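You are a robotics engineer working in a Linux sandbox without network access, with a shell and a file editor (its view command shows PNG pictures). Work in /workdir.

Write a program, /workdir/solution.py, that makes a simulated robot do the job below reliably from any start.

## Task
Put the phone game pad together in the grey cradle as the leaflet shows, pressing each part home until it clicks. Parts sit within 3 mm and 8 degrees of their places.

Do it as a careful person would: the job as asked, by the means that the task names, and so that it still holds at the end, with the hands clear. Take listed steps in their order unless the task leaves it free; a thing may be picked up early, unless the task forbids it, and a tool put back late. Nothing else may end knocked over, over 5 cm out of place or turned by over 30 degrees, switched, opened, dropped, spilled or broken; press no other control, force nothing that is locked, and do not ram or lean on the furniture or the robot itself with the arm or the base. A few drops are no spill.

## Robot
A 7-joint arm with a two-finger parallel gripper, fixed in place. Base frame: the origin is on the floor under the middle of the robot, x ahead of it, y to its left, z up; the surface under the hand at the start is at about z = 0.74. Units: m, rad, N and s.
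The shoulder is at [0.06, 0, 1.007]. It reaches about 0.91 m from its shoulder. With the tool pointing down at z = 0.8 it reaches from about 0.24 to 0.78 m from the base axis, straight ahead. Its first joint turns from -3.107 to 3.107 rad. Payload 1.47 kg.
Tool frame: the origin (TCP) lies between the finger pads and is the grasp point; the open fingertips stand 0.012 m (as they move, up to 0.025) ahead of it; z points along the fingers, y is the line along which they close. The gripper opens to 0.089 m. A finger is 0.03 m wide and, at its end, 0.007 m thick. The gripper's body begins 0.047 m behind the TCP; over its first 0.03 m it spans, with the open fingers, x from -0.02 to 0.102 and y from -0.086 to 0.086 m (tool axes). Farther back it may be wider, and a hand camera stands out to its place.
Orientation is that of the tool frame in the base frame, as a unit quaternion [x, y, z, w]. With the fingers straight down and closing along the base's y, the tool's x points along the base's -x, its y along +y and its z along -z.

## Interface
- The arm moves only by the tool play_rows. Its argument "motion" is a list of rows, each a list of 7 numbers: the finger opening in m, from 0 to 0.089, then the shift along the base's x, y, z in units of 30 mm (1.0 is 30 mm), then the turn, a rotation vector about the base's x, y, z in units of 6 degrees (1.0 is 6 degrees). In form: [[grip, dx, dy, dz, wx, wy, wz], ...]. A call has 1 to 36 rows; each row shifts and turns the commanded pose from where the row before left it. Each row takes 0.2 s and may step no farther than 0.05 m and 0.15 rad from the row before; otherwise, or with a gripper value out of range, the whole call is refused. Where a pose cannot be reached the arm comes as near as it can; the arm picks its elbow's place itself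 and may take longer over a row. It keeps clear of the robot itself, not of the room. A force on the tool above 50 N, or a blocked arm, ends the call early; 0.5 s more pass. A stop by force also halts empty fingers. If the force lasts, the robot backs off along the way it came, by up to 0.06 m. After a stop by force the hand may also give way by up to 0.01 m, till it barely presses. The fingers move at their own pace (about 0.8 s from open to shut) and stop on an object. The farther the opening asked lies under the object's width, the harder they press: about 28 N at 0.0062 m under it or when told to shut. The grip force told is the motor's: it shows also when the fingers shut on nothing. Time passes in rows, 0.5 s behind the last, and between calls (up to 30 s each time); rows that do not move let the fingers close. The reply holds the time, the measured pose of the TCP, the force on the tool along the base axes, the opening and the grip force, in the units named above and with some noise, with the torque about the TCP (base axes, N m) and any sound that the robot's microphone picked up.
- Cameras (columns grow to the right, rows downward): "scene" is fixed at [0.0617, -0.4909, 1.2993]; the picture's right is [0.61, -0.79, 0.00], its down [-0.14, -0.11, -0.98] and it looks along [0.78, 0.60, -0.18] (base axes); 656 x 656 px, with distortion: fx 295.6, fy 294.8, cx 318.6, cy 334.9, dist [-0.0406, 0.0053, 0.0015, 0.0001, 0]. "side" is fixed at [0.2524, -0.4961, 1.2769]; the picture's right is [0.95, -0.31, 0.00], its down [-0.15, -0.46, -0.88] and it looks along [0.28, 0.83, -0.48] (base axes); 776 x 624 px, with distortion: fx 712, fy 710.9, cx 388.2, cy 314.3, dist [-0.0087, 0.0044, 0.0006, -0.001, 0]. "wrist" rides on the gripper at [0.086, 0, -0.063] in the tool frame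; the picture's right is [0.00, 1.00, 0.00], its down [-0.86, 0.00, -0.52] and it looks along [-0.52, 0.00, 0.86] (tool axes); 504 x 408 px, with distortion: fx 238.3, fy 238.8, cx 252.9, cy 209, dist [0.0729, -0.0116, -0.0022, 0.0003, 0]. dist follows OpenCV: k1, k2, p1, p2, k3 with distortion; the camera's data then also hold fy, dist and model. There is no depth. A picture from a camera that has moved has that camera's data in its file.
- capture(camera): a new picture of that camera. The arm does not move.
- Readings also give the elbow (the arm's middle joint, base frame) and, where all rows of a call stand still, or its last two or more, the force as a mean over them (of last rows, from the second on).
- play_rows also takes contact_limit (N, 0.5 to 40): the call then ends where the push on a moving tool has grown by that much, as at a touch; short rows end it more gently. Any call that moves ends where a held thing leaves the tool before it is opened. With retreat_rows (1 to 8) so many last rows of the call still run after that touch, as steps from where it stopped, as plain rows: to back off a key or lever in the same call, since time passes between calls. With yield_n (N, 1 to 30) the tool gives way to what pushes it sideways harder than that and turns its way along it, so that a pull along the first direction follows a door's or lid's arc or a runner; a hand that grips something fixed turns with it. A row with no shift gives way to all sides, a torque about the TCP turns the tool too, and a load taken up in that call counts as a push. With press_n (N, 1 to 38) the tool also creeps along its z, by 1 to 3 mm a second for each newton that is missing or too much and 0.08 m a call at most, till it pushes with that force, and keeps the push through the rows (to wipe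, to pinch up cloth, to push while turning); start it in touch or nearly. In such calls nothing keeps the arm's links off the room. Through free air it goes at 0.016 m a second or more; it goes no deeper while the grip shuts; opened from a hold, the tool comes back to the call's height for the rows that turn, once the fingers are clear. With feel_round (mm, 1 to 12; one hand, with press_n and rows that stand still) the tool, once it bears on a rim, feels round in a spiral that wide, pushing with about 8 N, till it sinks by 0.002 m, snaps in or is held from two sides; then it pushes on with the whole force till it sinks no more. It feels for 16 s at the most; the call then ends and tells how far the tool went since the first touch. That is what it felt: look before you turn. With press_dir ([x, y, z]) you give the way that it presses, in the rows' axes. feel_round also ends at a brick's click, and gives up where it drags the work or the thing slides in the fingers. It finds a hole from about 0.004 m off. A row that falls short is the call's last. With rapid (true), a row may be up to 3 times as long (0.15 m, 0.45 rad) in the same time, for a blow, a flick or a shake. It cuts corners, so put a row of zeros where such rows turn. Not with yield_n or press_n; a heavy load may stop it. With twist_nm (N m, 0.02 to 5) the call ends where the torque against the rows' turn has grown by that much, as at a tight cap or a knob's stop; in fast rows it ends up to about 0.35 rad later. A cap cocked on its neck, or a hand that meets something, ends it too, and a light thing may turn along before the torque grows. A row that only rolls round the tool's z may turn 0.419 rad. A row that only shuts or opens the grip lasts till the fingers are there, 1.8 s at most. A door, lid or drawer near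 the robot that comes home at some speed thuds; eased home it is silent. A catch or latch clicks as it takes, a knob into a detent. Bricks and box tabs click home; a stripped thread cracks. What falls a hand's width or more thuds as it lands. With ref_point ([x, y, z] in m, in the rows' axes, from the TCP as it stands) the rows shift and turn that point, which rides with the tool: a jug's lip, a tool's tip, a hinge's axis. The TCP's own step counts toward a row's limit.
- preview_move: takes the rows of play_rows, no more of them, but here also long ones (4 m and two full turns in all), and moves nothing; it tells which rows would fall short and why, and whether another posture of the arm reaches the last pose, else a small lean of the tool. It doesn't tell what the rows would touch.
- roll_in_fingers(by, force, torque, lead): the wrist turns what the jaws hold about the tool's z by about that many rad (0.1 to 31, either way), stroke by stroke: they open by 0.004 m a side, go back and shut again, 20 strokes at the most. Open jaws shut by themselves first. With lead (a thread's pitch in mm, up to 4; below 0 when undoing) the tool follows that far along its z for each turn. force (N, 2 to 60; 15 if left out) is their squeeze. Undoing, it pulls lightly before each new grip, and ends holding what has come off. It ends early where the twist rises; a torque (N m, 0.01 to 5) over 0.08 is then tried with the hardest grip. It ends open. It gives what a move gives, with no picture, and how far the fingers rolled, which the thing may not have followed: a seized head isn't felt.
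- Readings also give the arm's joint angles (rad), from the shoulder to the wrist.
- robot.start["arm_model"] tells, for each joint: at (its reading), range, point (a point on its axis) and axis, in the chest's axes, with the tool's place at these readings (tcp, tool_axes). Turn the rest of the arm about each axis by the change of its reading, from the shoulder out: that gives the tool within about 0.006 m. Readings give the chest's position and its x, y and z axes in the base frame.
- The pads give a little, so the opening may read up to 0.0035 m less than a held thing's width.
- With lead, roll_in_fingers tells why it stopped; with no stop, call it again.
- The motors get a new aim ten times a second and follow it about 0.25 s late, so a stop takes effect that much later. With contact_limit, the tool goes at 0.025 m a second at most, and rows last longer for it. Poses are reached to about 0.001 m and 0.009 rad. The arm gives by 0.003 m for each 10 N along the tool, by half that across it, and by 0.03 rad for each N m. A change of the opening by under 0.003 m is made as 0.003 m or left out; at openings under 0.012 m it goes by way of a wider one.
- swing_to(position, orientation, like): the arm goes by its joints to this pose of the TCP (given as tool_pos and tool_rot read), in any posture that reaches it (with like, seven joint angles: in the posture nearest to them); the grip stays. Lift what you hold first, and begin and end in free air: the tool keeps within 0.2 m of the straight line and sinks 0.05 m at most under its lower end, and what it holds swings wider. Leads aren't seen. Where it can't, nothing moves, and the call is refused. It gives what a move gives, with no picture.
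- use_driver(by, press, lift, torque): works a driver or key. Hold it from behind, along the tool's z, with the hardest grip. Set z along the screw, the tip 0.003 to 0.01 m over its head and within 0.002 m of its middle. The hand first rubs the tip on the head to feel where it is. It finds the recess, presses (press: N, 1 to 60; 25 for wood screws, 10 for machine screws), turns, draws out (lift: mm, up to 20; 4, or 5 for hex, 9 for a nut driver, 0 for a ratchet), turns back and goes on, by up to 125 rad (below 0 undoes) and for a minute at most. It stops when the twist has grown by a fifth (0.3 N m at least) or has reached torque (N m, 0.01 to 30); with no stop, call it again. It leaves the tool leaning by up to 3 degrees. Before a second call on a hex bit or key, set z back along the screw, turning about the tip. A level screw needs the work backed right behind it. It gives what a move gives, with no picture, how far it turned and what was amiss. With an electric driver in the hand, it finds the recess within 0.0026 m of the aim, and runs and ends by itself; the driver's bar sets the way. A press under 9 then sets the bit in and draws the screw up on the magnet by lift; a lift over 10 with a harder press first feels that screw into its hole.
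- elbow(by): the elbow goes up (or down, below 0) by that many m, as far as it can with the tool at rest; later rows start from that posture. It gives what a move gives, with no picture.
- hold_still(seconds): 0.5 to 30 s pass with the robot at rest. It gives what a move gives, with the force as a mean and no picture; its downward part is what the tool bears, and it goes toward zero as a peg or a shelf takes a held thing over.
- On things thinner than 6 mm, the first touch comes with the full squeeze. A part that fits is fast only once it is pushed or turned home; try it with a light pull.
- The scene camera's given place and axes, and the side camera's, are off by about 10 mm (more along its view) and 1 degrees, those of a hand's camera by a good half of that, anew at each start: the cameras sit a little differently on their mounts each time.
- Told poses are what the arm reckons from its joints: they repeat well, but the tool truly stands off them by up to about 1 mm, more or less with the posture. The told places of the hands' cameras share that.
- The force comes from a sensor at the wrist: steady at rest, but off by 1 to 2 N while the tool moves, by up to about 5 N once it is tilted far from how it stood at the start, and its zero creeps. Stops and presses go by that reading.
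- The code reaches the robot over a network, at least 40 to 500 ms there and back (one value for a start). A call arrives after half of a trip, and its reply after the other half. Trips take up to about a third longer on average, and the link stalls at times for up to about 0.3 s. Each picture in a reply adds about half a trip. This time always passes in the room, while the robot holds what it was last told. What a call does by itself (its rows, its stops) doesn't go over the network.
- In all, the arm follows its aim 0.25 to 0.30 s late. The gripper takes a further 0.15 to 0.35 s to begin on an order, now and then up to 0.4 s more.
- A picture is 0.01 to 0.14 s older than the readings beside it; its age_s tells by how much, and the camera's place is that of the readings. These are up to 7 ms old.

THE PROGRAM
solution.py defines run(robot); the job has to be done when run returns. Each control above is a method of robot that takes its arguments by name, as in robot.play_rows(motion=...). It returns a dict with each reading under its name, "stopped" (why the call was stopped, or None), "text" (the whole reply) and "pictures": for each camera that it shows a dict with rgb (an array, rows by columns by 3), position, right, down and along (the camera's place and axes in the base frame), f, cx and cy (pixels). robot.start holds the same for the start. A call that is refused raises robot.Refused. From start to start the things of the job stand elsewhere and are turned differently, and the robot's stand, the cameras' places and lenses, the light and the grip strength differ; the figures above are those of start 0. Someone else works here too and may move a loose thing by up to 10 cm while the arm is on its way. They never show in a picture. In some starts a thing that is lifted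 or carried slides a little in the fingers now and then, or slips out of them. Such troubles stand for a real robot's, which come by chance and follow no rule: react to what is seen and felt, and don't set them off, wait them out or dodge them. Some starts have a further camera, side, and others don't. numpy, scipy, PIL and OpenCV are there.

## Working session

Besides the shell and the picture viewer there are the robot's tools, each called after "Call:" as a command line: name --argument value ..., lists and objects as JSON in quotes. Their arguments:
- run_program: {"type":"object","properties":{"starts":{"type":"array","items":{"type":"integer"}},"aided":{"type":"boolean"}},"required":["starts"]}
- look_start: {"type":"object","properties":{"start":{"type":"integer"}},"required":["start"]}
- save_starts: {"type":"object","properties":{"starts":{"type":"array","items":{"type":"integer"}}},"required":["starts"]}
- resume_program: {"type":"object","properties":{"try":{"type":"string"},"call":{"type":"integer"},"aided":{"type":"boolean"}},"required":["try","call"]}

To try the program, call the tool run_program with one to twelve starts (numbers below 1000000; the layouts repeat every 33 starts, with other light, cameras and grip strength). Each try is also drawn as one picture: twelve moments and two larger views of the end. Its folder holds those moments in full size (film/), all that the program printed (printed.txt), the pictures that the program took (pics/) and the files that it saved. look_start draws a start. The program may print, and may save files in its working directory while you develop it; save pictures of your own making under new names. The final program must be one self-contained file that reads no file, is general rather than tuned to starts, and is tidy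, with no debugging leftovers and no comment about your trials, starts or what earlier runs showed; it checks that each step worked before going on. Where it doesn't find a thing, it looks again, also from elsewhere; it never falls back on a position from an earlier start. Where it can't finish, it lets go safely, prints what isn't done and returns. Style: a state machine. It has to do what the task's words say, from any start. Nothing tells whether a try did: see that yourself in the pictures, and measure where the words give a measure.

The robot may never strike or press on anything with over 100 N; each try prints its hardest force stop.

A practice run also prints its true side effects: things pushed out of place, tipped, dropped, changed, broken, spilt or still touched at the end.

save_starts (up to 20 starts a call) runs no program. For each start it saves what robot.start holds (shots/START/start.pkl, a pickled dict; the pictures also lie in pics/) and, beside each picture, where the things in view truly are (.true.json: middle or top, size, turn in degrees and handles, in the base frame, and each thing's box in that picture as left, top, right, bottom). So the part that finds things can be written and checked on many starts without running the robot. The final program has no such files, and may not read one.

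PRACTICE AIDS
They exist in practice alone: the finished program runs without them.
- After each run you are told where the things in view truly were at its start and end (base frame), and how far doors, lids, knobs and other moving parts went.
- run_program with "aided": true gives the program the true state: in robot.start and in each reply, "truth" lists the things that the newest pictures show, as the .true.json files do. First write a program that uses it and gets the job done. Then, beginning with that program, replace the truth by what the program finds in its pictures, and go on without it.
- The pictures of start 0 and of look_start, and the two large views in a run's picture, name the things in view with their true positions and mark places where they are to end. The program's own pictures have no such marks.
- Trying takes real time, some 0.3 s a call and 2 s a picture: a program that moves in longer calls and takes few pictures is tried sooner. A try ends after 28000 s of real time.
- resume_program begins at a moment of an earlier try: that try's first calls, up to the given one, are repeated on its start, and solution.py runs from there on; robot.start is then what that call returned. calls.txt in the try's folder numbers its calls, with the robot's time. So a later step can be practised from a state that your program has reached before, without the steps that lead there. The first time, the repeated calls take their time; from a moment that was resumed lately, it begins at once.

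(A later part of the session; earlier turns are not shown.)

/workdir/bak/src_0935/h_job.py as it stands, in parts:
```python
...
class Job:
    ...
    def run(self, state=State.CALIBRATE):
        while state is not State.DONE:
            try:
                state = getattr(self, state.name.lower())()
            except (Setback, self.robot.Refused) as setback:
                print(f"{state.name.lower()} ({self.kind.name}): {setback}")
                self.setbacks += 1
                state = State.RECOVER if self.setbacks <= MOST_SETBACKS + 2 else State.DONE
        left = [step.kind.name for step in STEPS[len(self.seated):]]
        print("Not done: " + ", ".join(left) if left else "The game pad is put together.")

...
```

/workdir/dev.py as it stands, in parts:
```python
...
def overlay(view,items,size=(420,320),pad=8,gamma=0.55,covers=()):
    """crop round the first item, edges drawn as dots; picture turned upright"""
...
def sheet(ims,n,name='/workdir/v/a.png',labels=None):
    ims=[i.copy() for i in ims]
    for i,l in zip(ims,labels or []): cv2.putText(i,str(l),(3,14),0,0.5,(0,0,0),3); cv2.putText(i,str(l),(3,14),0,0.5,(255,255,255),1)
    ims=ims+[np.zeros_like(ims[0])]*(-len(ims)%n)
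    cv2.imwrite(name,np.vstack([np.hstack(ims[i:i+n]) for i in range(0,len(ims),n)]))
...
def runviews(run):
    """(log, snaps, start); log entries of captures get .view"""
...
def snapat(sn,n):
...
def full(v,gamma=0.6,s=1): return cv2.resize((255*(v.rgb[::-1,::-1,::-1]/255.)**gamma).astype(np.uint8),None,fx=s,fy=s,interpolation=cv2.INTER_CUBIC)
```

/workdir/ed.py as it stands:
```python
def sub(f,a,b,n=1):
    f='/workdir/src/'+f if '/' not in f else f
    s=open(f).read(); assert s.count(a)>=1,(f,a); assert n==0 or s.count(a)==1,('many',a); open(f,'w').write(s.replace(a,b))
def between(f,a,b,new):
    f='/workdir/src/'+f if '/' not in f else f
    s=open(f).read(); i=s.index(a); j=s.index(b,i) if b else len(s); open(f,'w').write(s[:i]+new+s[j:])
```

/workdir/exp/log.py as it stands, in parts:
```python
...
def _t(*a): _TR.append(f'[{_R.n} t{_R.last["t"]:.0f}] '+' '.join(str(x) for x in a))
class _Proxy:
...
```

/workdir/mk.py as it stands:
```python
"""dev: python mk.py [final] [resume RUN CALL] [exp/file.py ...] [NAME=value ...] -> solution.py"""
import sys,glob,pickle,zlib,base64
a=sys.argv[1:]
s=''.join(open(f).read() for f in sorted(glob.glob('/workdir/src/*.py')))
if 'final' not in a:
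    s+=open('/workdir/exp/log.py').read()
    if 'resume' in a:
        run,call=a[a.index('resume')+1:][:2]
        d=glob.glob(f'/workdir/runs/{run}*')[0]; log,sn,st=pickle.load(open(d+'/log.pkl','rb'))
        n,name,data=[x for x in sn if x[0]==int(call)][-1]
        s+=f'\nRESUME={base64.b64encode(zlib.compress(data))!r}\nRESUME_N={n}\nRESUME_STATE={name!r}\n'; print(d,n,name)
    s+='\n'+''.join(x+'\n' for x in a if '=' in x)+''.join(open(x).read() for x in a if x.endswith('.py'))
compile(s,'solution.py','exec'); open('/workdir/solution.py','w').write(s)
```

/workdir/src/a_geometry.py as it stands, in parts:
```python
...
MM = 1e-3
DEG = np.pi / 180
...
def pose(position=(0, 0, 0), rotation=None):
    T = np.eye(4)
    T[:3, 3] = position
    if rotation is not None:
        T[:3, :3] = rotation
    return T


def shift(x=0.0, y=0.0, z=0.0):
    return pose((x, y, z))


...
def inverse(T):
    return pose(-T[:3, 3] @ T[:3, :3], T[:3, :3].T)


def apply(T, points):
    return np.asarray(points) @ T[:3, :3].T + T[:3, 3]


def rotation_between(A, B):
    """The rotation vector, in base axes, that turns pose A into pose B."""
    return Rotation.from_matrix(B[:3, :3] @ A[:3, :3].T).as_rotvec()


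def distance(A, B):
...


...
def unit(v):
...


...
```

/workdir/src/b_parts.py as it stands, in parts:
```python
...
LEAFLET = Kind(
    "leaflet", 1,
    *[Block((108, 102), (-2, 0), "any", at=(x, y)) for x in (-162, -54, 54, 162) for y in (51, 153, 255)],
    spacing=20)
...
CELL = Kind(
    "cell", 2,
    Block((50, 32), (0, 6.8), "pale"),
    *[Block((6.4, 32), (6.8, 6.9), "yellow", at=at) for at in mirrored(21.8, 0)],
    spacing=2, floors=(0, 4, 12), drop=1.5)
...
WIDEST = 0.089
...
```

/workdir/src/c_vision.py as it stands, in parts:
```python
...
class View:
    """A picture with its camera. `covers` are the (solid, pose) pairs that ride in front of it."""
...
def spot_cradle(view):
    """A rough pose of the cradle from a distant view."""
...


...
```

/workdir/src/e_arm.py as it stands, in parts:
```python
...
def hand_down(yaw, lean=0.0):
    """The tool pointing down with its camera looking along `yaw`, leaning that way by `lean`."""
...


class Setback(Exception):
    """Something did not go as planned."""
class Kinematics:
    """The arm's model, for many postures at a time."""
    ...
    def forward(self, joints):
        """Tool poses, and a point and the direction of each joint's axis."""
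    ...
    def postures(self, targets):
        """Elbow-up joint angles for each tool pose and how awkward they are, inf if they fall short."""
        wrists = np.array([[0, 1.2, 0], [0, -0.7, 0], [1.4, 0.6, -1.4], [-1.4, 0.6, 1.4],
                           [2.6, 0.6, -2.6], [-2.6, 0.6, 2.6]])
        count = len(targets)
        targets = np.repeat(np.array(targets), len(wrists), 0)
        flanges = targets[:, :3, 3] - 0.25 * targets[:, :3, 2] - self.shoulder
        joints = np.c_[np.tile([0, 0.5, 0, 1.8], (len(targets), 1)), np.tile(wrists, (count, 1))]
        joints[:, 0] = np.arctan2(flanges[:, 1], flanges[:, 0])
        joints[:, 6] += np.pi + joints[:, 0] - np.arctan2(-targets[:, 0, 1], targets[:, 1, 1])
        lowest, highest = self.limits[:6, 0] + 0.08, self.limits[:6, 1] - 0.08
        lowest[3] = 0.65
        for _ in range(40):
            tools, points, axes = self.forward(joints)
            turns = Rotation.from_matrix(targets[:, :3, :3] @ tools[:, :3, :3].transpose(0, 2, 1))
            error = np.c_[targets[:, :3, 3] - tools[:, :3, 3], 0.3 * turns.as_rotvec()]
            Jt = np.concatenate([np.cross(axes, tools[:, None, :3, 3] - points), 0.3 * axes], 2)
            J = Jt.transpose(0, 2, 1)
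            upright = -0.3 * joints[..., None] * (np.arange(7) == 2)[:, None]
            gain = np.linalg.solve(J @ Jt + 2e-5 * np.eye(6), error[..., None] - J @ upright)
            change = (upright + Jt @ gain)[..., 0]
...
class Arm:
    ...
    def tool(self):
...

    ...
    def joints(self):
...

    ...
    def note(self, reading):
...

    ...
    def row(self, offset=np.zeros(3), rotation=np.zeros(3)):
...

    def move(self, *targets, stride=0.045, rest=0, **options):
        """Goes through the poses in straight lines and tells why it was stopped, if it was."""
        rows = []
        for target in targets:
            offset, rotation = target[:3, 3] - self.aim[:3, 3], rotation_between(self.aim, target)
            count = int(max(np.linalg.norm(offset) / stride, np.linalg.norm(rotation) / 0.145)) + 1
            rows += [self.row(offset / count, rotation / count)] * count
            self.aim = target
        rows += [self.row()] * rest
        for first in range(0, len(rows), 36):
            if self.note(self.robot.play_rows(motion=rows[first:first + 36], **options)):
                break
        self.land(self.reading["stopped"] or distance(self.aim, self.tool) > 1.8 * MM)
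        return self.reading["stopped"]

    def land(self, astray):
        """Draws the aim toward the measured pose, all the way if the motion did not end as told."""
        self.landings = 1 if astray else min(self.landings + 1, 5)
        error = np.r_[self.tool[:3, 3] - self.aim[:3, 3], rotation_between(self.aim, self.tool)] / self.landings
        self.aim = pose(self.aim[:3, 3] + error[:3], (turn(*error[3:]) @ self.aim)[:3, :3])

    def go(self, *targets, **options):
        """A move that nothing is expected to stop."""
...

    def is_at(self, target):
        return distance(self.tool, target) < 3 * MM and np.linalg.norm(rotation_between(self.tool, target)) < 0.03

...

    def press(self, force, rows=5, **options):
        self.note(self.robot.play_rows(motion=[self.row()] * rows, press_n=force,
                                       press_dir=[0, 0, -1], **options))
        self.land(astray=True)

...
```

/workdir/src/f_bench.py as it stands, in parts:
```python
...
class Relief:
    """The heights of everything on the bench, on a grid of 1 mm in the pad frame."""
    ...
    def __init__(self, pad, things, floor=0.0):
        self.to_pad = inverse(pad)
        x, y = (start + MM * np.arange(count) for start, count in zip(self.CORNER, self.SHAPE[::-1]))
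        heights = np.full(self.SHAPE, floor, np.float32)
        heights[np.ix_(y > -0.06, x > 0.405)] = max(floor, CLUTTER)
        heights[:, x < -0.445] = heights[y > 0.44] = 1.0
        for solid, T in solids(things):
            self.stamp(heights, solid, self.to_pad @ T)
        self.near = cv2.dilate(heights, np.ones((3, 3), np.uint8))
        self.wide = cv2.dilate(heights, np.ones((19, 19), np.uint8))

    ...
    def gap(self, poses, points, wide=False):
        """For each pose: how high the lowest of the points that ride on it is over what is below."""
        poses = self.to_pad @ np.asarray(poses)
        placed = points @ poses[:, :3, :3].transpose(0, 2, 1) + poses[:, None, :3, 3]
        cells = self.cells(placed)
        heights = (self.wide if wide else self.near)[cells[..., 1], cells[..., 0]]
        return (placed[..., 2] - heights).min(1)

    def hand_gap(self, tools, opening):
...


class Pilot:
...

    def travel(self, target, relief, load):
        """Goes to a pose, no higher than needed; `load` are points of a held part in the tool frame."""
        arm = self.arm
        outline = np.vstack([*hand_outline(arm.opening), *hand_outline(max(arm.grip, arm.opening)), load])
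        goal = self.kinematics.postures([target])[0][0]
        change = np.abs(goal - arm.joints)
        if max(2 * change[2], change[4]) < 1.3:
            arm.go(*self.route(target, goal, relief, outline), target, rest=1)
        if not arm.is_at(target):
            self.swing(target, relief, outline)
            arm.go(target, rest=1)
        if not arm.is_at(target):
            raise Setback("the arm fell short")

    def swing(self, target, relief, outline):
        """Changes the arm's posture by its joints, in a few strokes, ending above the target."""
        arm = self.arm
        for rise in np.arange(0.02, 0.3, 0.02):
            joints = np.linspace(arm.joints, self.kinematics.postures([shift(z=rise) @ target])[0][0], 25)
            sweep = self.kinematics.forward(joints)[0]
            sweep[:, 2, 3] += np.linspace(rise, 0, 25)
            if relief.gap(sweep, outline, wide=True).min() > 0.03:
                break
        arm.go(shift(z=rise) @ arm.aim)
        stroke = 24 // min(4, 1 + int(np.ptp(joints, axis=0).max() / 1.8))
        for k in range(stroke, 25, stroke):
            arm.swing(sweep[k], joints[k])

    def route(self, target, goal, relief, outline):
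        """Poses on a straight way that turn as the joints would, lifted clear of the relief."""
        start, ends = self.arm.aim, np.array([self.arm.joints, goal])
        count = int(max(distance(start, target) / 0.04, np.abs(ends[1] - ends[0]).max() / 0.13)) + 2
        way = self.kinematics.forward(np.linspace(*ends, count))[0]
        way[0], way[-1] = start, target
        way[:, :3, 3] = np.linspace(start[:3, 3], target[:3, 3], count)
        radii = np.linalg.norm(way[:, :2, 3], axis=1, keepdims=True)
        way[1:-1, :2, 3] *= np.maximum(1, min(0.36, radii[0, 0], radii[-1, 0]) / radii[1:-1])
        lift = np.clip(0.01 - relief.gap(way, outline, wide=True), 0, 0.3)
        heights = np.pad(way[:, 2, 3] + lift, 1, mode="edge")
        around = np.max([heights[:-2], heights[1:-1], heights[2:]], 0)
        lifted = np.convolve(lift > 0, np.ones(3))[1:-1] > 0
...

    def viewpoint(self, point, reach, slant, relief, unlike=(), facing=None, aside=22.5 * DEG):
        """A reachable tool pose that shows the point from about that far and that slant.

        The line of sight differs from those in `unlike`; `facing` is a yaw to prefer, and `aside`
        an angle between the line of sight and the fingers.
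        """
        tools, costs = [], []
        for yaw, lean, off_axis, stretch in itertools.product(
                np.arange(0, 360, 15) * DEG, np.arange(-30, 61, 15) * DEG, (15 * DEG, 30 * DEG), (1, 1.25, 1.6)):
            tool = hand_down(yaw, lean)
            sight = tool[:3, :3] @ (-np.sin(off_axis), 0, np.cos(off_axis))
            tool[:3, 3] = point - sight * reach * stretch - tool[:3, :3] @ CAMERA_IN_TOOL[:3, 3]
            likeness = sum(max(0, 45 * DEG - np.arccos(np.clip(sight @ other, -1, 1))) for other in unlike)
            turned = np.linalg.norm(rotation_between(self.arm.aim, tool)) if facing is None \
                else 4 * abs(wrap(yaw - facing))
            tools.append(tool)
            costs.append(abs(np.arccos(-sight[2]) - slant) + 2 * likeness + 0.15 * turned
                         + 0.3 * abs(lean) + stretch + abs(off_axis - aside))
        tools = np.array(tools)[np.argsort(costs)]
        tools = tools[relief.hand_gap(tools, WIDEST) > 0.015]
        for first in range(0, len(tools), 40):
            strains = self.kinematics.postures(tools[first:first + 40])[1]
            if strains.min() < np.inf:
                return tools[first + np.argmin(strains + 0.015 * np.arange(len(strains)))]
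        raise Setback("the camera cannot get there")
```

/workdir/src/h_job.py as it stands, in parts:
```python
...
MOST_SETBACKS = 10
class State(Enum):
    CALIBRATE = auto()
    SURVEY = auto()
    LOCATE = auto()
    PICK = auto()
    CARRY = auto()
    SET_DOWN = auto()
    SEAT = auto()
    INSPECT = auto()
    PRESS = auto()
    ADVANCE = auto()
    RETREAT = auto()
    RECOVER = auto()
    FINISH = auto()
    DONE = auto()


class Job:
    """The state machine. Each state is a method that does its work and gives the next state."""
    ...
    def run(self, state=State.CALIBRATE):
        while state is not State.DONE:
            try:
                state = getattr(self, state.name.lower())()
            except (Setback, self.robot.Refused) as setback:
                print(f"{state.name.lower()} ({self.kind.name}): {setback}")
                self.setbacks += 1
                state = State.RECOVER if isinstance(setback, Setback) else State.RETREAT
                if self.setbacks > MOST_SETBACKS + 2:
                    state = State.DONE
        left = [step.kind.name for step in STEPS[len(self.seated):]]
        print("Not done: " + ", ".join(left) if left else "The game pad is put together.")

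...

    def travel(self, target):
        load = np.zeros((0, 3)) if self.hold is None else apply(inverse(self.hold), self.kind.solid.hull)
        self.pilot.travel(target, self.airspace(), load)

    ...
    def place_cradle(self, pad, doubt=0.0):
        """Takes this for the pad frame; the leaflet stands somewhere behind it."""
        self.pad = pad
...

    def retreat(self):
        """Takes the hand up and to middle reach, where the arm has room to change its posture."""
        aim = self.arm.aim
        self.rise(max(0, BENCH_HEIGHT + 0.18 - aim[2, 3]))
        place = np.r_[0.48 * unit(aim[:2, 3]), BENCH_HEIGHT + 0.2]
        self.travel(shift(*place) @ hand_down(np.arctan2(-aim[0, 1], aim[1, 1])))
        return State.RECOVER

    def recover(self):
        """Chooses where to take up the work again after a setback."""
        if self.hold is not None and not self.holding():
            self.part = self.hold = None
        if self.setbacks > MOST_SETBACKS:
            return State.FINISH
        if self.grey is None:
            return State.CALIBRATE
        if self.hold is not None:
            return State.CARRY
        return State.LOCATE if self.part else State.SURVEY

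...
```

```bash
cd /workdir; python svmake.py >/dev/null; for r in 33 56; do ./tr.sh 018_start$r | sed -n '/LOCATE 3 cell/,$p' | cut -c1-330; done; ./tr.sh 018_start43 | grep " cell" | head -5
```

```text
[128] LOCATE 3 cell | refine [268.6 33.6 11.9] y-176.0 t0.0 1.14 | fit cell [0. -0.06 0. ] [0. 0. 0.] 0.57 | at [268.6 33.5 11.9] y-176.0 t0.0 plan home w32/40 l0>0 [-0. 0. 2.6] cpu8
[132] PICK 3 cell | fit cell [0.15 0.49 -0. ] [-0. -0. -0.5] 0.59 | !! Setback('the fingers met something')
[138] RECOVER 3 cell
[138] LOCATE 3 cell | refine [268.8 34.2 12.4] y-175.9 t0.0 1.19 | fit cell [0.05 -0.38 0. ] [-0. -0. -0.2] 0.6 | at [268.8 33.9 11.9] y-176.1 t0.0 plan home w32/40 l0>-0 [-0. 0. 2.6] cpu8
[142] PICK 3 cell | fit cell [-0.67 0.15 0. ] [0. 0. 0.1] 0.6 | !! Setback('the fingers met something')
[148] RECOVER 3 cell
[148] LOCATE 3 cell | refine [268.4 33.9 12.5] y-176.1 t0.0 1.16 | fit cell [-0.06 -0.46 0. ] [0. 0. 0.1] 0.6 | at [268.3 33.5 11.9] y-176.0 t0.0 plan home w50/58 l0>0 [0. -5. 3.3] cpu14
[152] PICK 3 cell | fit cell [0.04 1.49 -0. ] [0. 0. 0.1] 0.66
[159] CARRY 3 cell | fit cell [0.03 1.48 -0. ] [-0. -0. -0.1] 0.48 | fit cradle [-0. -0.19 0. ] [0. 0. 0.] 0.7 | fit shell [-0.27 -0.01 0. ] [-0. -0. -0.1] 0.6
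[162] SEAT 3 cell | c2 [-0.7 0.6 3.8] F [-0.3 0. 0.5] LIM  | p5 [-1.1 1.2 3.7] F [0. -0.9 4.4] | p1 [0.2 0.3 3.8] F [-0.2 -0.2 0.3] 
[168] INSPECT 3 cell | examine [0.4 -2. 16. ] y0.3 t8.4 0.67 | !! Setback('it does not lie in its seat')
[172] RECOVER 3 cell
[172] LOCATE 3 cell | examine [0.5 -5.7 16.8] y0.5 t8.7 0.92 | at [0.5 -5.7 16.8] y0.5 t8.7 plan home w50/89 l-25>-16 [-0. -1.5 6.2] cpu7
[176] PICK 3 cell | fit cell [0.05 -0.07 0. ] [0. 0. 0.2] 0.91 | !! Setback('the fingers did not close on it')
[184] RECOVER 3 cell
[184] LOCATE 3 cell | examine [0.1 -7.5 16.8] y0.9 t8.7 0.96 | at [0.1 -7.5 16.8] y0.9 t8.7 plan home w32/50 l-33>-33 [-12.4 -0. 10.1] cpu7
[188] PICK 3 cell | fit cell [-0.46 -0.11 0. ] [0. 0. 0.1] 1.0 | !! Setback('the fingers did not close on it')
[196] RECOVER 3 cell
[196] FINISH 3 cell

[122] LOCATE 3 cell | refine [268.4 33.6 12.2] y-176.3 t0.0 1.22 | fit cell [-0.03 -0.34 0. ] [-0. -0. -0.] 0.62 | at [268.4 33.3 11.9] y-176.3 t0.0 plan home w32/40 l0>0 [0. -0. 2.6] cpu9
[126] PICK 3 cell | fit cell [-0.44 0.74 -0. ] [-0. -0. -0.8] 0.55 | !! Setback('the fingers met something')
[132] RECOVER 3 cell
[132] LOCATE 3 cell | refine [268.5 33.6 12.3] y-176.0 t0.0 1.25 | fit cell [-0.03 -0.37 0. ] [-0. -0. -0.] 0.62 | at [268.4 33.3 11.9] y-176.0 t0.0 plan home w32/40 l0>-0 [0. 0. 2.6] cpu9
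[136] PICK 3 cell | fit cell [0.67 0.28 -0. ] [0. 0. 0.] 0.6 | !! Setback('the fingers met something')
[142] RECOVER 3 cell
[142] LOCATE 3 cell | refine [268.6 33.7 12.6] y-176.0 t0.0 1.23 | fit cell [0.07 -0.46 0. ] [-0. -0. -0.2] 0.62 | at [268.6 33.2 11.9] y-176.1 t0.0 plan home w50/58 l0>-0 [-0. -5. 3.3] cpu14
[146] PICK 3 cell | fit cell [-0.28 -0.19 0. ] [0. 0. 0.3] 0.59
[153] CARRY 3 cell | fit cell [-0.04 -1.43 0. ] [-0. -0. -0.1] 0.44 | fit cradle [0.18 -0.25 0. ] [-0. -0. -0.1] 0.76 | fit shell [-0.57 -0.39 0. ] [0. 0. 0.] 0.46
[156] SEAT 3 cell | c2 [0. 0.3 4.1] F [0.3 -0. 0.2] LIM  | p5 [-0.2 0.6 3.9] F [-0.7 -0.2 3.6] | p1 [0.4 0.3 3.9] F [0.3 -0.1 0.3] 
[162] INSPECT 3 cell | examine [0.5 -5.2 16.6] y1.5 t7.5 0.96 | !! Setback('it does not lie in its seat')
[166] RECOVER 3 cell
[166] LOCATE 3 cell | examine [0.9 -5.4 16.4] y1.3 t8.6 0.94 | at [0.9 -5.4 16.4] y1.3 t8.6 plan home w50/89 l-25>-16 [0. 3.5 6.2] cpu7
[170] PICK 3 cell | fit cell [-0.56 0.34 -0. ] [-0. -0. -0.] 0.9 | !! Setback('the fingers did not close on it')
[178] RECOVER 3 cell
[178] LOCATE 3 cell | examine [0.1 -7.7 18.2] y-0.5 t25.9 0.53 | at [0.1 -7.7 18.2] y-0.5 t25.9 plan home w50/58 l12>-14 [-0. -6.3 5.7] cpu7
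[182] PICK 3 cell | fit cell [0.09 -1.05 0. ] [0. 0. 0.3] 0.74
[189] CARRY 3 cell | fit cell [-0.09 0.21 -0. ] [0. 0. 0.2] 0.33 | fit cradle [-0.61 -0.36 0. ] [-0. -0. -0.] 0.84 | fit shell [-0.54 0.2 0. ] [0. 0. 0.2] 0.43
[191] SEAT 3 cell | c2 [-0.3 1. 3.5] F [0.4 0.1 0.3] LIM  | p5 [-0.5 1.5 3.5] F [0.9 -1.3 5.1] | p1 [-0.4 0.5 3.5] F [0.5 -0.4 0. ] 
[197] INSPECT 3 cell | examine [-0.5 -1. 16. ] y-0.2 t8.1 0.64 | !! Setback('it does not lie in its seat')
[201] RECOVER 3 cell
[201] FINISH 3 cell

[30] SURVEY 0 shell | find shell 0.86 [-42.3 126.4 4. ] y119.9 t0.0 | find cover 0.73 [-6.3 -130. 0. ] y176.6 t0.0 | find board 0.61 [-185. 151.5 12. ] y3.3 t0.0 | find cell 0.69 [268.9 39.2 11.9] y-176.7 t0.0 | find phone clip 0.75 [64.6 94. 14.3] y49.9 t90.0 | find steering key 0.77 [-195.4 -65.3 0.1] y103.3 t0.0 | find stick module 0.58 [400.5 -128. -0.1] y123.3 t0.0 | find stick module 0.52 [234.8 -130. -0.1] y10
[125] LOCATE 3 cell | refine [268.6 33.7 12.3] y-176.0 t0.0 1.19 | fit cell [0.04 -0.34 0. ] [-0. -0. -0.] 0.61 | at [268.6 33.4 11.9] y-176.0 t0.0 plan home w32/40 l0>0 [-0. -0. 2.6] cpu9
[129] PICK 3 cell | fit cell [0.19 0.22 -0. ] [0. 0. 0.1] 0.6 | !! Setback('the fingers met something')
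[135] RECOVER 3 cell
[135] LOCATE 3 cell | refine [268.6 34.2 12.4] y-175.8 t0.0 1.21 | fit cell [0.05 -0.42 0. ] [0. 0. 0.] 0.62 | at [268.6 33.8 11.9] y-175.8 t0.0 plan home w32/40 l0>-0 [-0. 0. 2.6] cpu9
```

```bash
cd /workdir && cat > q.py <<'E'
exec(open('data.py').read())
ims=[]
for run,a,b in (('018_start33',128,135),('018_start56',122,129)):
    log,sn,st=runviews(run); J=snapat(sn,a+4)
    for e in log:
        if 'view' in e and a<e['n']<=b:
            v=e['view']; ims.append(overlay(v,[(CELL.solid,J.part.pose)],pad=25,gamma=0.8))
sheet(ims,3)
E
python q.py
```

```text
(no output)
```

View /workdir/v/a.png

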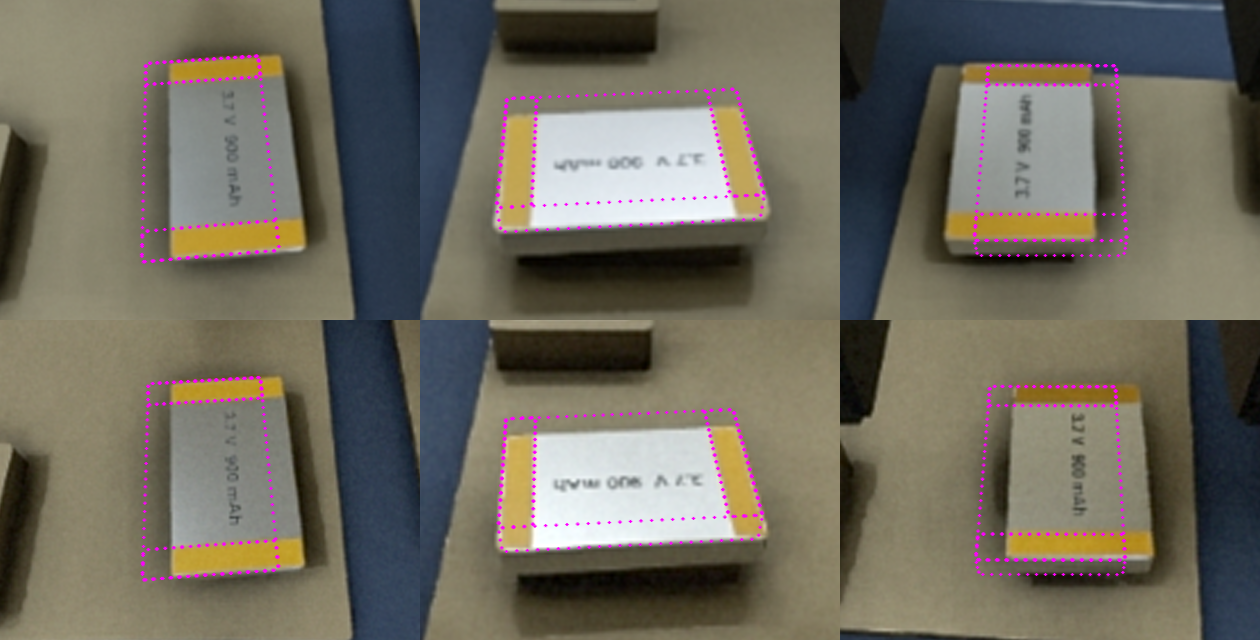

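```bash
cd /workdir && ./tr.sh 018_start34 | sed -n '/5 stick/,/ADVANCE 6/p;/LOCATE 8/,/CARRY 8/p;/LOCATE 16/,$p' | grep -v "^\[[0-9]*\] \(SURVEY\|RECOVER\|ADVANCE\)" | cut -c1-400; echo; ./tr.sh 018_start52 | sed -n '/LOCATE 7/,/PICK 7/p;/LOCATE 13/,/PICK 13/p;/LOCATE 1[45]/p;/LOCATE 16/,$p' | grep -v "^\[[0-9]*\] \(SURVEY\|RECOVER\|ADVANCE\)"| cut -c1-400
```

```text
[196] LOCATE 5 stick module | refine [-132.8 -12.5 3.1] y-152.4 t18.1 1.47 | fit stick module [0.02 0.02 -0. ] [0. -0. -0.] 0.94 | at [-132.8 -12.5 3.1] y-152.4 t18.1 plan home w15/23 l-12>-2 [-0. 0.4 4.6] cpu5
[200] PICK 5 stick module | fit stick module [0.32 -0.04 0. ] [-0. 0. 0.2] 0.92
[207] CARRY 5 stick module | fit stick module [-0.21 -0.59 0. ] [-0. 0. 2.3] 0.68 | fit cradle [-0.37 0.34 -0. ] [-0. 0. 0.] 0.89 | fit board [-0.1 -0.3 0. ] [0. -0. -0.3] 0.83
[209] SEAT 5 stick module | c2 [0.7 -0.4 3.3] F [0.7 0.2 -0.2] LIM  | p5 [0.3 1.1 2.2] F [1. -0.3 4.3] | p10 [0.2 0.9 2.2] F [-0.1 1.5 6.7] | p16 [0.1 0.9 2. ] F [1.5 -1.9 16.5] | p24 [0.2 0.7 1.1] F [1.6 -3.4 24.5] | p1 [0.8 -1.6 0.4] F [0.8 0.3 2.6] 
[218] INSPECT 5 stick module | examine [-21.4 -11.1 27.8] y91.1 t0.6 0.76 | !! Setback('it does not lie in its seat')
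[222] LOCATE 5 stick module | examine [-20.9 -10.2 28.1] y91.2 t2.0 0.71 | at [-20.9 -10.2 28.1] y91.2 t2.0 plan home w15/23 l0>1 [0. 0. 4.6] cpu3
[226] PICK 5 stick module | fit stick module [-0.68 0.69 -0. ] [0. -0. -0.3] 0.93
[233] CARRY 5 stick module | fit stick module [0.86 -0.2 0. ] [0. -0. -0.2] 0.84 | fit cradle [0.19 0.13 0. ] [0. -0. -0.] 0.86 | fit board [0.6 0.12 0. ] [0. -0. -0.3] 0.82
[235] SEAT 5 stick module | c2 [-1.2 0.4 2. ] F [0.9 0.5 -0.2] LIM  | p5 [-1.3 0.7 1.9] F [0.6 -0.4 4.2] | p10 [-1.4 0.7 1.7] F [1.7 -1. 10.5] | p16 [-1.4 0.7 1.1] F [1.9 -0.8 14.4] | p24 [-1.5 0.7 -0.6] F [2.4 -3.3 24.8] | p1 [1.2 -1.4 -0.4] F [1.4 1.6 2.5] 
[244] INSPECT 5 stick module | examine [-21. -9.4 29.9] y-90.7 t0.4 0.94
[248] PRESS 5 stick module | c2 [-0.6 -0.8 43. ] F [0.8 0.2 0.5] LIM  | p4} [-1.1 0.2 42.8] F [1. -0.1 4.3] | p10 [-0.9 0.5 42.5] F [0.6 -0.5 8.6] | p16 [-0.8 0.3 42.3] F [1.2 -1. 14.1] | p24 [-0.5 -0.2 40.9] F [1.1 -2.2 22.1] snap | p1 [1.3 -4.4 41.8] F [0.4 1.4 2.5] 
[256] LOCATE 6 stick module | refine [83.9 61.2 0.3] y176.3 t0.0 1.45 | fit stick module [-0.07 -0.06 0. ] [-0. 0. 0.] 0.92 | at [83.8 61.2 0. ] y176.4 t0.0 plan home w15/23 l0>-0 [0. -5. 4.4] cpu5
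[260] PICK 6 stick module | fit stick module [0.2 0.08 0. ] [-0. 0. 0.4] 0.86
[267] CARRY 6 stick module | fit stick module [-0.18 0.16 -0. ] [0. -0. -0.1] 0.89 | fit cradle [-0.21 -0.25 0. ] [0. -0. -0.1] 0.85 | fit board [-0.35 -0.37 0. ] [0. -0. -0.1] 0.81
[269] SEAT 6 stick module | c2 [-0.6 -0. 2.1] F [1.2 0.8 -0.3] LIM  | p5 [-0.5 0.3 1.9] F [1.3 1.1 3.6] | p10 [-0.4 0.5 1.8] F [1.5 1.7 8. ] | p16 [0.1 0.9 0.5] F [2.7 -0.6 14.5] snap | p1 [0.2 0.5 0.6] F [1.2 1.5 2.1] 
[302] LOCATE 8 red button | refine [37.8 -125.4 0.4] y173.3 t0.0 1.6 | fit red button [-0.05 0. -0. ] [-0. 0. -0.] 0.84 | at [37.8 -125.4 0. ] y173.3 t0.0 plan home w9/17 l0>-0 [0. 0. 6.1] cpu5
[306] PICK 8 red button | fit red button [-0.18 -0.41 0. ] [0. 0. 0.] 0.13 | !! Setback('it has moved')
[308] LOCATE 8 red button | refine [30.6 -119.9 3.4] y179.9 t0.0 -0.89 | fit red button [0.1 0. 0. ] [-0. 0. -0.] 0.08 | !! Setback('it is not where it was expected')
[338] LOCATE 8 red button | refine [48. -216.5 0.7] y173.3 t0.0 1.59 | fit red button [0.05 -0.1 0. ] [-0. 0. 0.] 0.73 | at [48. -216.6 0. ] y173.3 t0.0 plan home w9/17 l0>-0 [0. -0. 6.1] cpu5
[342] PICK 8 red button | fit red button [0.44 -0.55 0. ] [-0. -0. -0.] 0.78
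[349] CARRY 8 red button | fit red button [-0.06 0.23 -0. ] [0. 0. -0.] 0.46 | fit cradle [0.17 -0.02 0. ] [-0. 0. 0.] 0.83 | fit cover [0.18 -0.52 0. ] [0. -0. -0.1] 0.85
[504] LOCATE 16 phone clip | refine [158.2 -13.3 15.4] y-2.5 t90.0 1.54 | fit phone clip [-0.43 -0.58 0. ] [0. -0. -0.1] 0.69 | at [157.8 -13.9 14.4] y-2.6 t90.0 plan home w30/57 l-62>28 [0. 4.9 19.7] cpu17
[508] PICK 16 phone clip | fit phone clip [0.62 1.2 -0. ] [0. -0. -1.4] 0.67
[515] CARRY 16 phone clip | swing [-0.3 1.1 0.4 2. 1.4 0.5 0.8] held | !! Setback('the force on the tool passed its limit at 50 N (the readings are from after the stop); the commanded pose is now the measured one')
[517] CARRY 16 phone clip | swing [0.3 1. 0.2 2. 1.4 1.1 0.9] held | !! Refused('it found no way there; nothing moved')
[519] RETREAT 16 phone clip
[521] CARRY 16 phone clip | fit phone clip [-0.69 2.39 -0. ] [0. -0. -0.1] 0.42 | fit cradle [0.05 -0.03 0. ] [-0. 0. 0.1] 0.75 | fit cover [0.12 -0.61 0. ] [0. -0. -0.1] 0.76
[523] SEAT 16 phone clip | c2 [-0.4 0.7 7.8] F [1. 1.1 1.2] LIM  | p5 [-0.3 0.6 7.9] F [1. 1.5 3.5] | p10feel2.5} [-1.9 5. 1.8] F [0.8 -0.4 7.3] | p10 [-1.4 4. -2.5] F [1.1 -0.6 4.1] | p16 [-2. 5.3 -3.5] F [0.6 0.7 15.7] | p24 [-2. 7.6 -6.6] F [0.3 3.4 21.8] | p1 [-2.2 7.3 -6.7] F [0.5 0.7 2.2] 
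[533] INSPECT 16 phone clip | examine [-0.9 26.5 30.1] y1.0 t2.4 0.29 | !! Setback('it does not lie in its seat')
[537] LOCATE 16 phone clip | examine [-2. 25.3 31.4] y0.4 t2.6 0.32 | at [-2. 25.3 31.4] y0.4 t2.6 plan home w30/38 l0>-2 [0. -1. 77.9] cpu6
[541] PICK 16 phone clip | fit phone clip [-1.17 -0.2 -0. ] [-0. 0. 0.9] 0.49 | !! Setback('the fingers did not close on it')
[549] LOCATE 16 phone clip | swing [-1.1 0.5 -0. 1.5 -0.2 1.3 -0.8]  | examine [0.3 25.1 32.7] y2.8 t4.1 0.28 | at [0.3 25.1 32.7] y2.8 t4.1 plan home w30/38 l-12>-14 [0. 11. 81.4] cpu6
[555] PICK 16 phone clip | fit phone clip [-0.6 -0.28 -0. ] [-0. 0. 1.1] 0.31 | !! Setback('the fingers did not close on it')
[563] FINISH 16 phone clip


[251] LOCATE 7 cover | refine [194.8 161. 4. ] y1.7 t0.0 0.79 | fit cover [-0.08 -0.03 -0. ] [-0. 0. 0.] 0.4 | !! Setback('it is not where it was expected')
[279] LOCATE 7 cover | swing [-0.4 1.1 -0. 0.7 -0. 1.4 1.5]  | refine [215.1 161.6 4. ] y1.9 t0.0 1.59 | fit cover [0.31 -0.01 0. ] [-0. 0. 0.] 0.76 | at [215.4 161.6 4.1] y1.9 t0.0 plan home w58/66 l0>-0 [-15. 0. 8.4] cpu10
[285] PICK 7 cover | fit cover [-0.15 0.26 -0. ] [-0. 0. 0.] 0.78
[407] LOCATE 13 purple button | refine [114. -11.5 2.8] y96.6 t0.0 0.75 | fit purple button [0.23 -0.02 0. ] [-0. 0. -0.] 0.38 | !! Setback('it is not where it was expected')
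[435] LOCATE 13 purple button | refine [113. -12. 0.4] y96.6 t0.0 1.33 | fit purple button [0.05 0. 0. ] [0. -0. -0.] 0.55 | at [113.1 -12. 0. ] y96.6 t0.0 plan home w10/18 l0>0 [-5. 0. 6.] cpu3
[439] PICK 13 purple button | fit purple button [0.47 0.27 0. ] [-0. 0. 0.] 0.76
[457] LOCATE 14 thumb cap | refine [109.1 -113.5 0. ] y103.3 t0.0 1.61 | fit thumb cap [0. 0.02 -0. ] [-0. -0. 0.] 0.8 | at [109.1 -113.5 0. ] y103.3 t0.0 plan home w19/27 l0>-0 [2.5 0. 8.9] cpu5
[478] LOCATE 15 thumb cap | !! Setback('stopped in row 11: the force on the tool passed its limit at 51 N (the readings are from after the stop); the commanded pose is now the measu
[482] LOCATE 15 thumb cap | swing [0.4 0.9 -0. 0.6 0. 2. 0.2]  | refine [-356. 152.9 -0.7] y89.9 t0.0 1.48 | fit thumb cap [0.16 0.07 0. ] [-0. 0. -0.] 0.67 | at [-355.8 153. -0.1] y89.9 t0.0 plan home w19/27 l0>-0 [-0. -0. 8.9] cpu5
[510] LOCATE 16 phone clip | refine [156.4 -180.4 14.4] y-91.1 t90.0 1.69 | fit phone clip [0.02 0.01 -0. ] [0. -0. -0.] 0.83 | at [156.5 -180.4 14.5] y-91.1 t90.0 plan home w30/38 l-57>33 [0. 4.3 31.8] cpu9
[514] PICK 16 phone clip | swing [0.1 0.3 -0.3 2.4 1. -0.1 -0.1]  | swing [0.2 0.5 -0. 2.4 1.9 -1.1 -0.3]  | fit phone clip [-0.15 0.32 -0. ] [0. -0. -0.] 0.79
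[524] CARRY 16 phone clip | !! Refused('it found no way there; nothing moved')
[525] RETREAT 16 phone clip | !! Refused('it found no way there; nothing moved')
[527] RETREAT 16 phone clip | !! Refused('it found no way there; nothing moved')
[529] RETREAT 16 phone clip | !! Refused('it found no way there; nothing moved')
[531] RETREAT 16 phone clip | !! Refused('it found no way there; nothing moved')
[533] RETREAT 16 phone clip | !! Refused('it found no way there; nothing moved')
[535] RETREAT 16 phone clip | !! Refused('it found no way there; nothing moved')
```

```bash
cd /workdir && cat > q.py <<'E'
exec(open('data.py').read())
for run,a,b in (('018_start34',514,520),('018_start52',477,484),('018_start52',523,528)):
    log,sn,st=runviews(run); J=snapat(sn,a); K=Kinematics(st); ip=inverse(J.pad)
    print(run,'leaflet',[(ip@t.pose)[:3,3].round(3) for t in J.fixtures if t.kind is LEAFLET],'base',ip[:3,3].round(3))
    for e in log:
        r=e['reply']
        if a<e['n']<=b and 'tool_pos' in r:
            q=np.array(r['joint angles']); T,P,A=K.forward(q[None]); tool=ip@pose(r['tool_pos'],Rotation.from_quat(r['tool_rot']).as_matrix())
            print(e['n'],e['name'],e['args'].get('motion'),q.round(2),'tcp',(tool[:3,3]*1000).round(),'z',tool[:3,2].round(2),'x',tool[:3,0].round(2),'j4,5,6',(apply(ip,P[0,3:6])*1000).round().tolist(),'F',(np.array(r['contact_force'])@J.pad[:3,:3]).round(),(r['stopped'] or '')[:20])
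print(K.points,K.axes,K.limits)
E
python q.py; ls runs/018_start34/film | head -20; grep -n "" runs/018_start34/calls.txt | sed -n 516,520p | cut -c1-300
```

```text
018_start34 leaflet [array([-0.088,  0.232, -0.   ])] base [ 0.27 -0.5  -0.74]
516 play_rows 7 [ 0.76  1.01 -1.98  2.71  0.55  0.15  0.45] tcp [155. -53. 310.] z [ 0.39  0.79 -0.47] x [0.2  0.42 0.88] j4,5,6 [[5.0, -628.0, 441.0], [73.0, -292.0, 365.0], [73.0, -292.0, 365.0]] F [1. 1. 1.] 
517 swing_to None [ 0.94  1.02 -1.21  2.7   0.57  0.4   1.2 ] tcp [  13. -209.   30.] z [ 0.4   0.58 -0.71] x [0.25 0.68 0.69] j4,5,6 [[17.0, -680.0, 405.0], [-31.0, -403.0, 195.0], [-31.0, -403.0, 195.0]] F [ 1. -1.  7.] the force on the too
518 play_rows 7 [ 1.27  1.13 -2.14  2.47  0.21  1.07  0.85] tcp [  13. -208.  310.] z [ 0.41  0.58 -0.71] x [0.24 0.68 0.7 ] j4,5,6 [[92.0, -729.0, 416.0], [-49.0, -411.0, 457.0], [-49.0, -411.0, 457.0]] F [1. 0. 1.] 
519 swing_to None [-0.03  0.44  0.52  2.3   1.27  1.13  1.23] tcp [ -59. -875.  107.] z [ 0.46 -0.83 -0.31] x [ 0.46  0.52 -0.72] j4,5,6 [[43.0, -521.0, 513.0], [-129.0, -669.0, 245.0], [-129.0, -669.0, 245.0]] F [1. 0. 1.] 
520 play_rows 2 [-0.07  0.22  0.55  2.33  1.28  1.25  1.38] tcp [ -59. -874.  179.] z [ 0.46 -0.83 -0.31] x [ 0.46  0.52 -0.72] j4,5,6 [[100.0, -520.0, 543.0], [-122.0, -662.0, 311.0], [-122.0, -662.0, 311.0]] F [ 1. -0.  0.] 
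018_start52 leaflet [array([0.03 , 0.232, 0.   ])] base [-0.08 -0.55 -0.74]
478 play_rows 1 [-0.11  0.19 -0.    2.18  0.01  0.74  1.45] tcp [-23. -11. 108.] z [-0.    0.03 -1.  ] x [ 1. -0. -0.] j4,5,6 [[-68.0, -384.0, 545.0], [-33.0, -92.0, 353.0], [-33.0, -92.0, 353.0]] F [-0.  0.  0.] 
479 play_rows 14 [ 0.4   1.07  0.07  0.86 -0.06  1.2   2.02] tcp [-374.  153.   64.] z [-0.  0. -1.] x [ 1.  0. -0.] j4,5,6 [[-193.0, -230.0, 361.0], [-340.0, 84.0, 311.0], [-340.0, 84.0, 311.0]] F [0. 0. 0.] 
481 play_rows 36 [ 0.4   1.06  0.13  0.43 -0.12  1.62  1.31] tcp [-370.  149.  229.] z [-0.01  0.04 -1.  ] x [0.75 0.66 0.02] j4,5,6 [[-196.0, -234.0, 366.0], [-335.0, 71.0, 472.0], [-335.0, 71.0, 472.0]] F [-0.  0.  0.] 
482 play_rows 18 [ 0.4   1.04  0.09  1.1  -0.2   0.95  0.93] tcp [-370.  149.   13.] z [ 0.05  0.1  -0.99] x [0.37 0.92 0.11] j4,5,6 [[-193.0, -234.0, 371.0], [-342.0, 61.0, 254.0], [-342.0, 61.0, 254.0]] F [-0. -1.  4.] stopped in row 11: t
483 play_rows 21 [ 0.44  1.02  0.07  0.42 -0.15  1.63  0.84] tcp [-369.  149.  257.] z [ 0.05  0.1  -0.99] x [0.37 0.92 0.11] j4,5,6 [[-202.0, -240.0, 375.0], [-347.0, 56.0, 496.0], [-347.0, 56.0, 496.0]] F [0. 0. 0.] 
484 play_rows 7 [ 0.44  1.04  0.07  0.37 -0.15  1.66  0.84] tcp [-369.  147.  261.] z [ 0.05  0.1  -0.99] x [0.37 0.92 0.11] j4,5,6 [[-203.0, -239.0, 370.0], [-347.0, 54.0, 500.0], [-347.0, 54.0, 500.0]] F [-0. -0. -0.] 
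018_start52 leaflet [array([0.03 , 0.232, 0.   ])] base [-0.08 -0.55 -0.74]
525 play_rows 6 [ 0.13  0.09  0.01  2.28  2.09 -1.27 -0.81] tcp [ 104. -180.  272.] z [ 0.84 -0.02 -0.55] x [ 0.55 -0.01  0.84] j4,5,6 [[-91.0, -411.0, 554.0], [-130.0, -119.0, 362.0], [-130.0, -119.0, 362.0]] F [ 0. -0. -1.] 
526 play_rows 1 [ 0.13  0.09  0.01  2.28  2.09 -1.27 -0.81] tcp [ 104. -179.  272.] z [ 0.84 -0.02 -0.54] x [ 0.54 -0.01  0.84] j4,5,6 [[-91.0, -411.0, 554.0], [-131.0, -119.0, 362.0], [-131.0, -119.0, 362.0]] F [ 0. -0. -0.] 
527 play_rows 1 [ 0.13  0.06  0.    2.24  2.1  -1.3  -0.88] tcp [ 103. -179.  293.] z [ 0.84 -0.02 -0.54] x [ 0.54 -0.01  0.84] j4,5,6 [[-89.0, -420.0, 556.0], [-129.0, -116.0, 387.0], [-129.0, -116.0, 387.0]] F [ 0. -0. -0.] 
528 play_rows 1 [ 0.13  0.06  0.    2.24  2.1  -1.3  -0.87] tcp [ 103. -179.  292.] z [ 0.84 -0.02 -0.54] x [ 0.54 -0.01  0.84] j4,5,6 [[-89.0, -420.0, 556.0], [-129.0, -116.0, 385.0], [-129.0, -116.0, 385.0]] F [-0. -0. -0.] 
[[ 0.0601 -0.0001  1.0071]
 [ 0.0601 -0.0001  1.0071]
 [ 0.0593 -0.1598  1.2528]
 [ 0.1053 -0.1387  1.2667]
 [ 0.4111  0.024   1.3244]
 [ 0.4111  0.024   1.3244]
 [ 0.4741  0.0666  1.2273]] [[ 0.      0.      1.    ]
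 [-1.      0.0054  0.    ]
 [-0.003  -0.5449  0.8385]
 [-0.4812  0.7358  0.4765]
 [ 0.8275  0.5607 -0.0303]
 [-0.561   0.8278 -0.0009]
 [ 0.0004 -0.0008 -1.    ]] [[-3.0543  3.0543]
 [-2.0246  2.0595]
 [-3.0543  3.0543]
 [-0.0524  3.1591]
 [-3.0543  3.0543]
 [-1.6581  3.1067]
 [-3.0543  3.0543]]
00_0s.png
01_36s.png
02_85s.png
03_113s.png
04_213s.png
05_311s.png
06_435s.png
07_603s.png
08_845s.png
09_988s.png
10_1152s.png
11_1315s.png
516:516 1190.4 s play_rows
517:517 1192.9 s swing_to
518:518 1196.5 s play_rows
519:519 1201.1 s swing_to
520:520 1202.6 s play_rows
```

```bash
cd /workdir && cp -r src bak/src_1100 && python - <<'E'
from ed import *
f='e_arm.py'
between(f,'        rows = []\n        for target in targets:','    def land(','''        rows = []
        for target in targets:
            offset, rotation = target[:3, 3] - self.aim[:3, 3], rotation_between(self.aim, target)
            count = int(max(np.linalg.norm(offset) / stride, np.linalg.norm(rotation) / 0.145)) + 1
            rows += [self.row(offset / count, rotation / count)] * count
            self.aim = target
        stopped = self.note(self.robot.play_rows(motion=rows + [self.row()] * rest, **options))
        self.land(stopped or distance(self.aim, self.tool) > 1.8 * MM)
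        return stopped

''')
between(f,'    def is_at(','    def press(','''    def is_at(self, target, slack=1):
        return distance(self.tool, target) < 3 * MM * slack \\
            and np.linalg.norm(rotation_between(self.tool, target)) < 0.03 * slack

    def raise_elbow(self):
        """Brings the elbow back up, from where it has drifted to the side."""
        if abs(self.joints[2]) > 0.35:
            self.note(self.robot.elbow(by=0.3))
            self.land(astray=True)

''')
sub(f,'''        wrists = np.array([[0, 1.2, 0], [0, -0.7, 0], [1.4, 0.6, -1.4], [-1.4, 0.6, 1.4],
                           [2.6, 0.6, -2.6], [-2.6, 0.6, 2.6]])''','''        wrists = np.array([[0, 1.2, 0], [0, -0.5, 0], [1.4, 0.6, -1.4], [-1.4, 0.6, 1.4]])''')
sub(f,'''        lowest[3] = 0.65
''','''        lowest[3:], highest[4] = (0.65, -1.8, -0.8), 1.8
''')
f='f_bench.py'
sub(f,'''        heights[:, x < -0.445] = heights[y > 0.44] = 1.0
''','''        heights[:, x < -0.445] = heights[y > 0.44] = heights[np.ix_(y > 0.24, x > 0.43)] = 1.0
''')
between(f,'    def travel(self','    def viewpoint(','''    def travel(self, target, relief, load):
        """Goes to a pose, no higher than needed; `load` are points of a held part in the tool frame."""
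        arm = self.arm
        goal = self.kinematics.postures([target])[0][0]
        for _ in range(4):
            arm.raise_elbow()
            way = self.route(target, goal, relief, load)
            if all(self.follow(leg) for leg in np.array_split(way, 1 + len(way) // 14)):
                if arm.landings == 1 or not arm.is_at(target):
                    arm.go(target, rest=1)
                if arm.is_at(target):
                    return
        raise Setback("the arm fell short")

    def follow(self, leg):
        self.arm.go(*leg, rest=1)
        self.arm.raise_elbow()
        return self.arm.is_at(leg[-1], slack=8)

    def route(self, target, goal, relief, load):
        """Poses on a way that turns as the joints would, lifted clear of the relief.

        Where something tall is in the way, the hand turns nearer to the middle of the bench.
        """
        arm = self.arm
        start, ends = arm.aim, np.array([arm.joints, goal])
        count = int(max(distance(start, target) / 0.04, np.abs(ends[1] - ends[0]).max() / 0.13)) + 2
        turns = self.kinematics.forward(np.linspace(*ends, count))[0]
        turns[0], turns[-1] = start, target
        turns[:, :3, 3] = np.linspace(start[:3, 3], target[:3, 3], count)
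        radii = np.linalg.norm(turns[:, :2, 3], axis=1, keepdims=True)
        turns[1:-1, :2, 3] *= np.maximum(1, min(0.36, radii[0, 0], radii[-1, 0]) / radii[1:-1])
        for steps in (0, 2, 4, 6):
            way = np.pad(turns, ((steps, steps), (0, 0), (0, 0)), mode="edge")
            inward = 0.03 * np.r_[np.arange(steps), np.full(count, steps), np.arange(steps)[::-1]]
            homeward = relief.hub - way[:, :2, 3]
            way[:, :2, 3] += unit(homeward) * np.minimum(inward, np.linalg.norm(homeward, axis=1))[:, None]
            gaps = [relief.hand_gap(way, opening) for opening in (arm.opening, max(arm.grip, arm.opening))]
            lift = np.maximum(0, 0.008 - np.min(gaps + [relief.gap(way, load, wide=True)], 0))
            if lift.max() < 0.1:
                break
        heights = np.pad(way[:, 2, 3] + np.minimum(lift, 0.1), 1, mode="edge")
        lifted = np.convolve(lift > 0, np.ones(3))[1:-1] > 0
        way[lifted, 2, 3] = np.max([heights[:-2], heights[1:-1], heights[2:]], 0)[lifted]
        return way

''')
sub(f,'''        self.to_pad = inverse(pad)
''','''        self.to_pad = inverse(pad)
        self.hub = apply(pad, (0, -0.05, 0))[:2]
''')
sub(f,'return (placed[..., 2] - heights).min(1)','return (placed[..., 2] - heights).min(1, initial=np.inf)')
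f='h_job.py'
sub(f,'''                state = State.RECOVER if isinstance(setback, Setback) else State.RETREAT
                if self.setbacks > MOST_SETBACKS + 2:
                    state = State.DONE
''','''                state = State.RECOVER if self.setbacks <= MOST_SETBACKS + 2 else State.DONE
''')
sub(f,'    RETREAT = auto()\n','')
between(f,'    def retreat(self):','    def recover(self):','')
E
cat > exp/fly.py <<'E'

def run(robot):
    global _R,_J
    _R=_Proxy(robot); J=_J=Job(_R); J.state='fly'; arm=J.arm
    cam=sorted(robot.start['pictures'])[0]
    J.place_cradle(spot_cradle(View(robot.start['pictures'][cam])).pose,0.04)
    rng=np.random.default_rng(1); relief=Relief(J.pad,J.fixtures,0.07); done=0; out=[]
    f0=arm.raise_elbow
    def re():
        q=arm.joints; T=arm.tool; n=_R.n; t=arm.reading['t']; f0()
        if _R.n>n: _t('   elbow',q.round(2),'->',arm.joints.round(2),round(distance(T,arm.tool)*1000,1),round(arm.reading['t']-t,1))
    arm.raise_elbow=re
    g0=J.pilot.follow
    def fo(leg):
        r=g0(leg)
        if not r: _t('   SHORT',arm.joints.round(2),round(distance(leg[-1],arm.tool)*1000),round(np.linalg.norm(rotation_between(leg[-1],arm.tool)),2))
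        return r
    J.pilot.follow=fo
    while done<40:
        lean=rng.choice([0,0,-25,25,33,-45,-57,-62,60])*DEG
        T=shift(*apply(J.pad,(rng.uniform(-.38,.38),rng.uniform(-.3,.2),rng.uniform(.1,.14))))@hand_down(rng.uniform(0,6.28),lean)
        q,s=arm.kinematics.postures([T])
        if s[0]>3 or relief.hand_gap([T],WIDEST)[0]<0.01: continue
        done+=1; n=_R.n; _t('GOAL',q[0].round(2),round(lean/DEG),round(s[0],1))
        try: J.pilot.travel(T,relief,np.zeros((0,3))); ok=1
        except Setback as e: ok=0; _t('   FAIL',e)
        _t('   got',arm.joints.round(2),_R.n-n); out.append(_R.n-n if ok else 'X')
    print(out,_R.n,arm.reading['t']); open('trace.txt','w').write('\n'.join(_TR)+'\n')
E
python mk.py exp/fly.py
```

```text
(no output)
```

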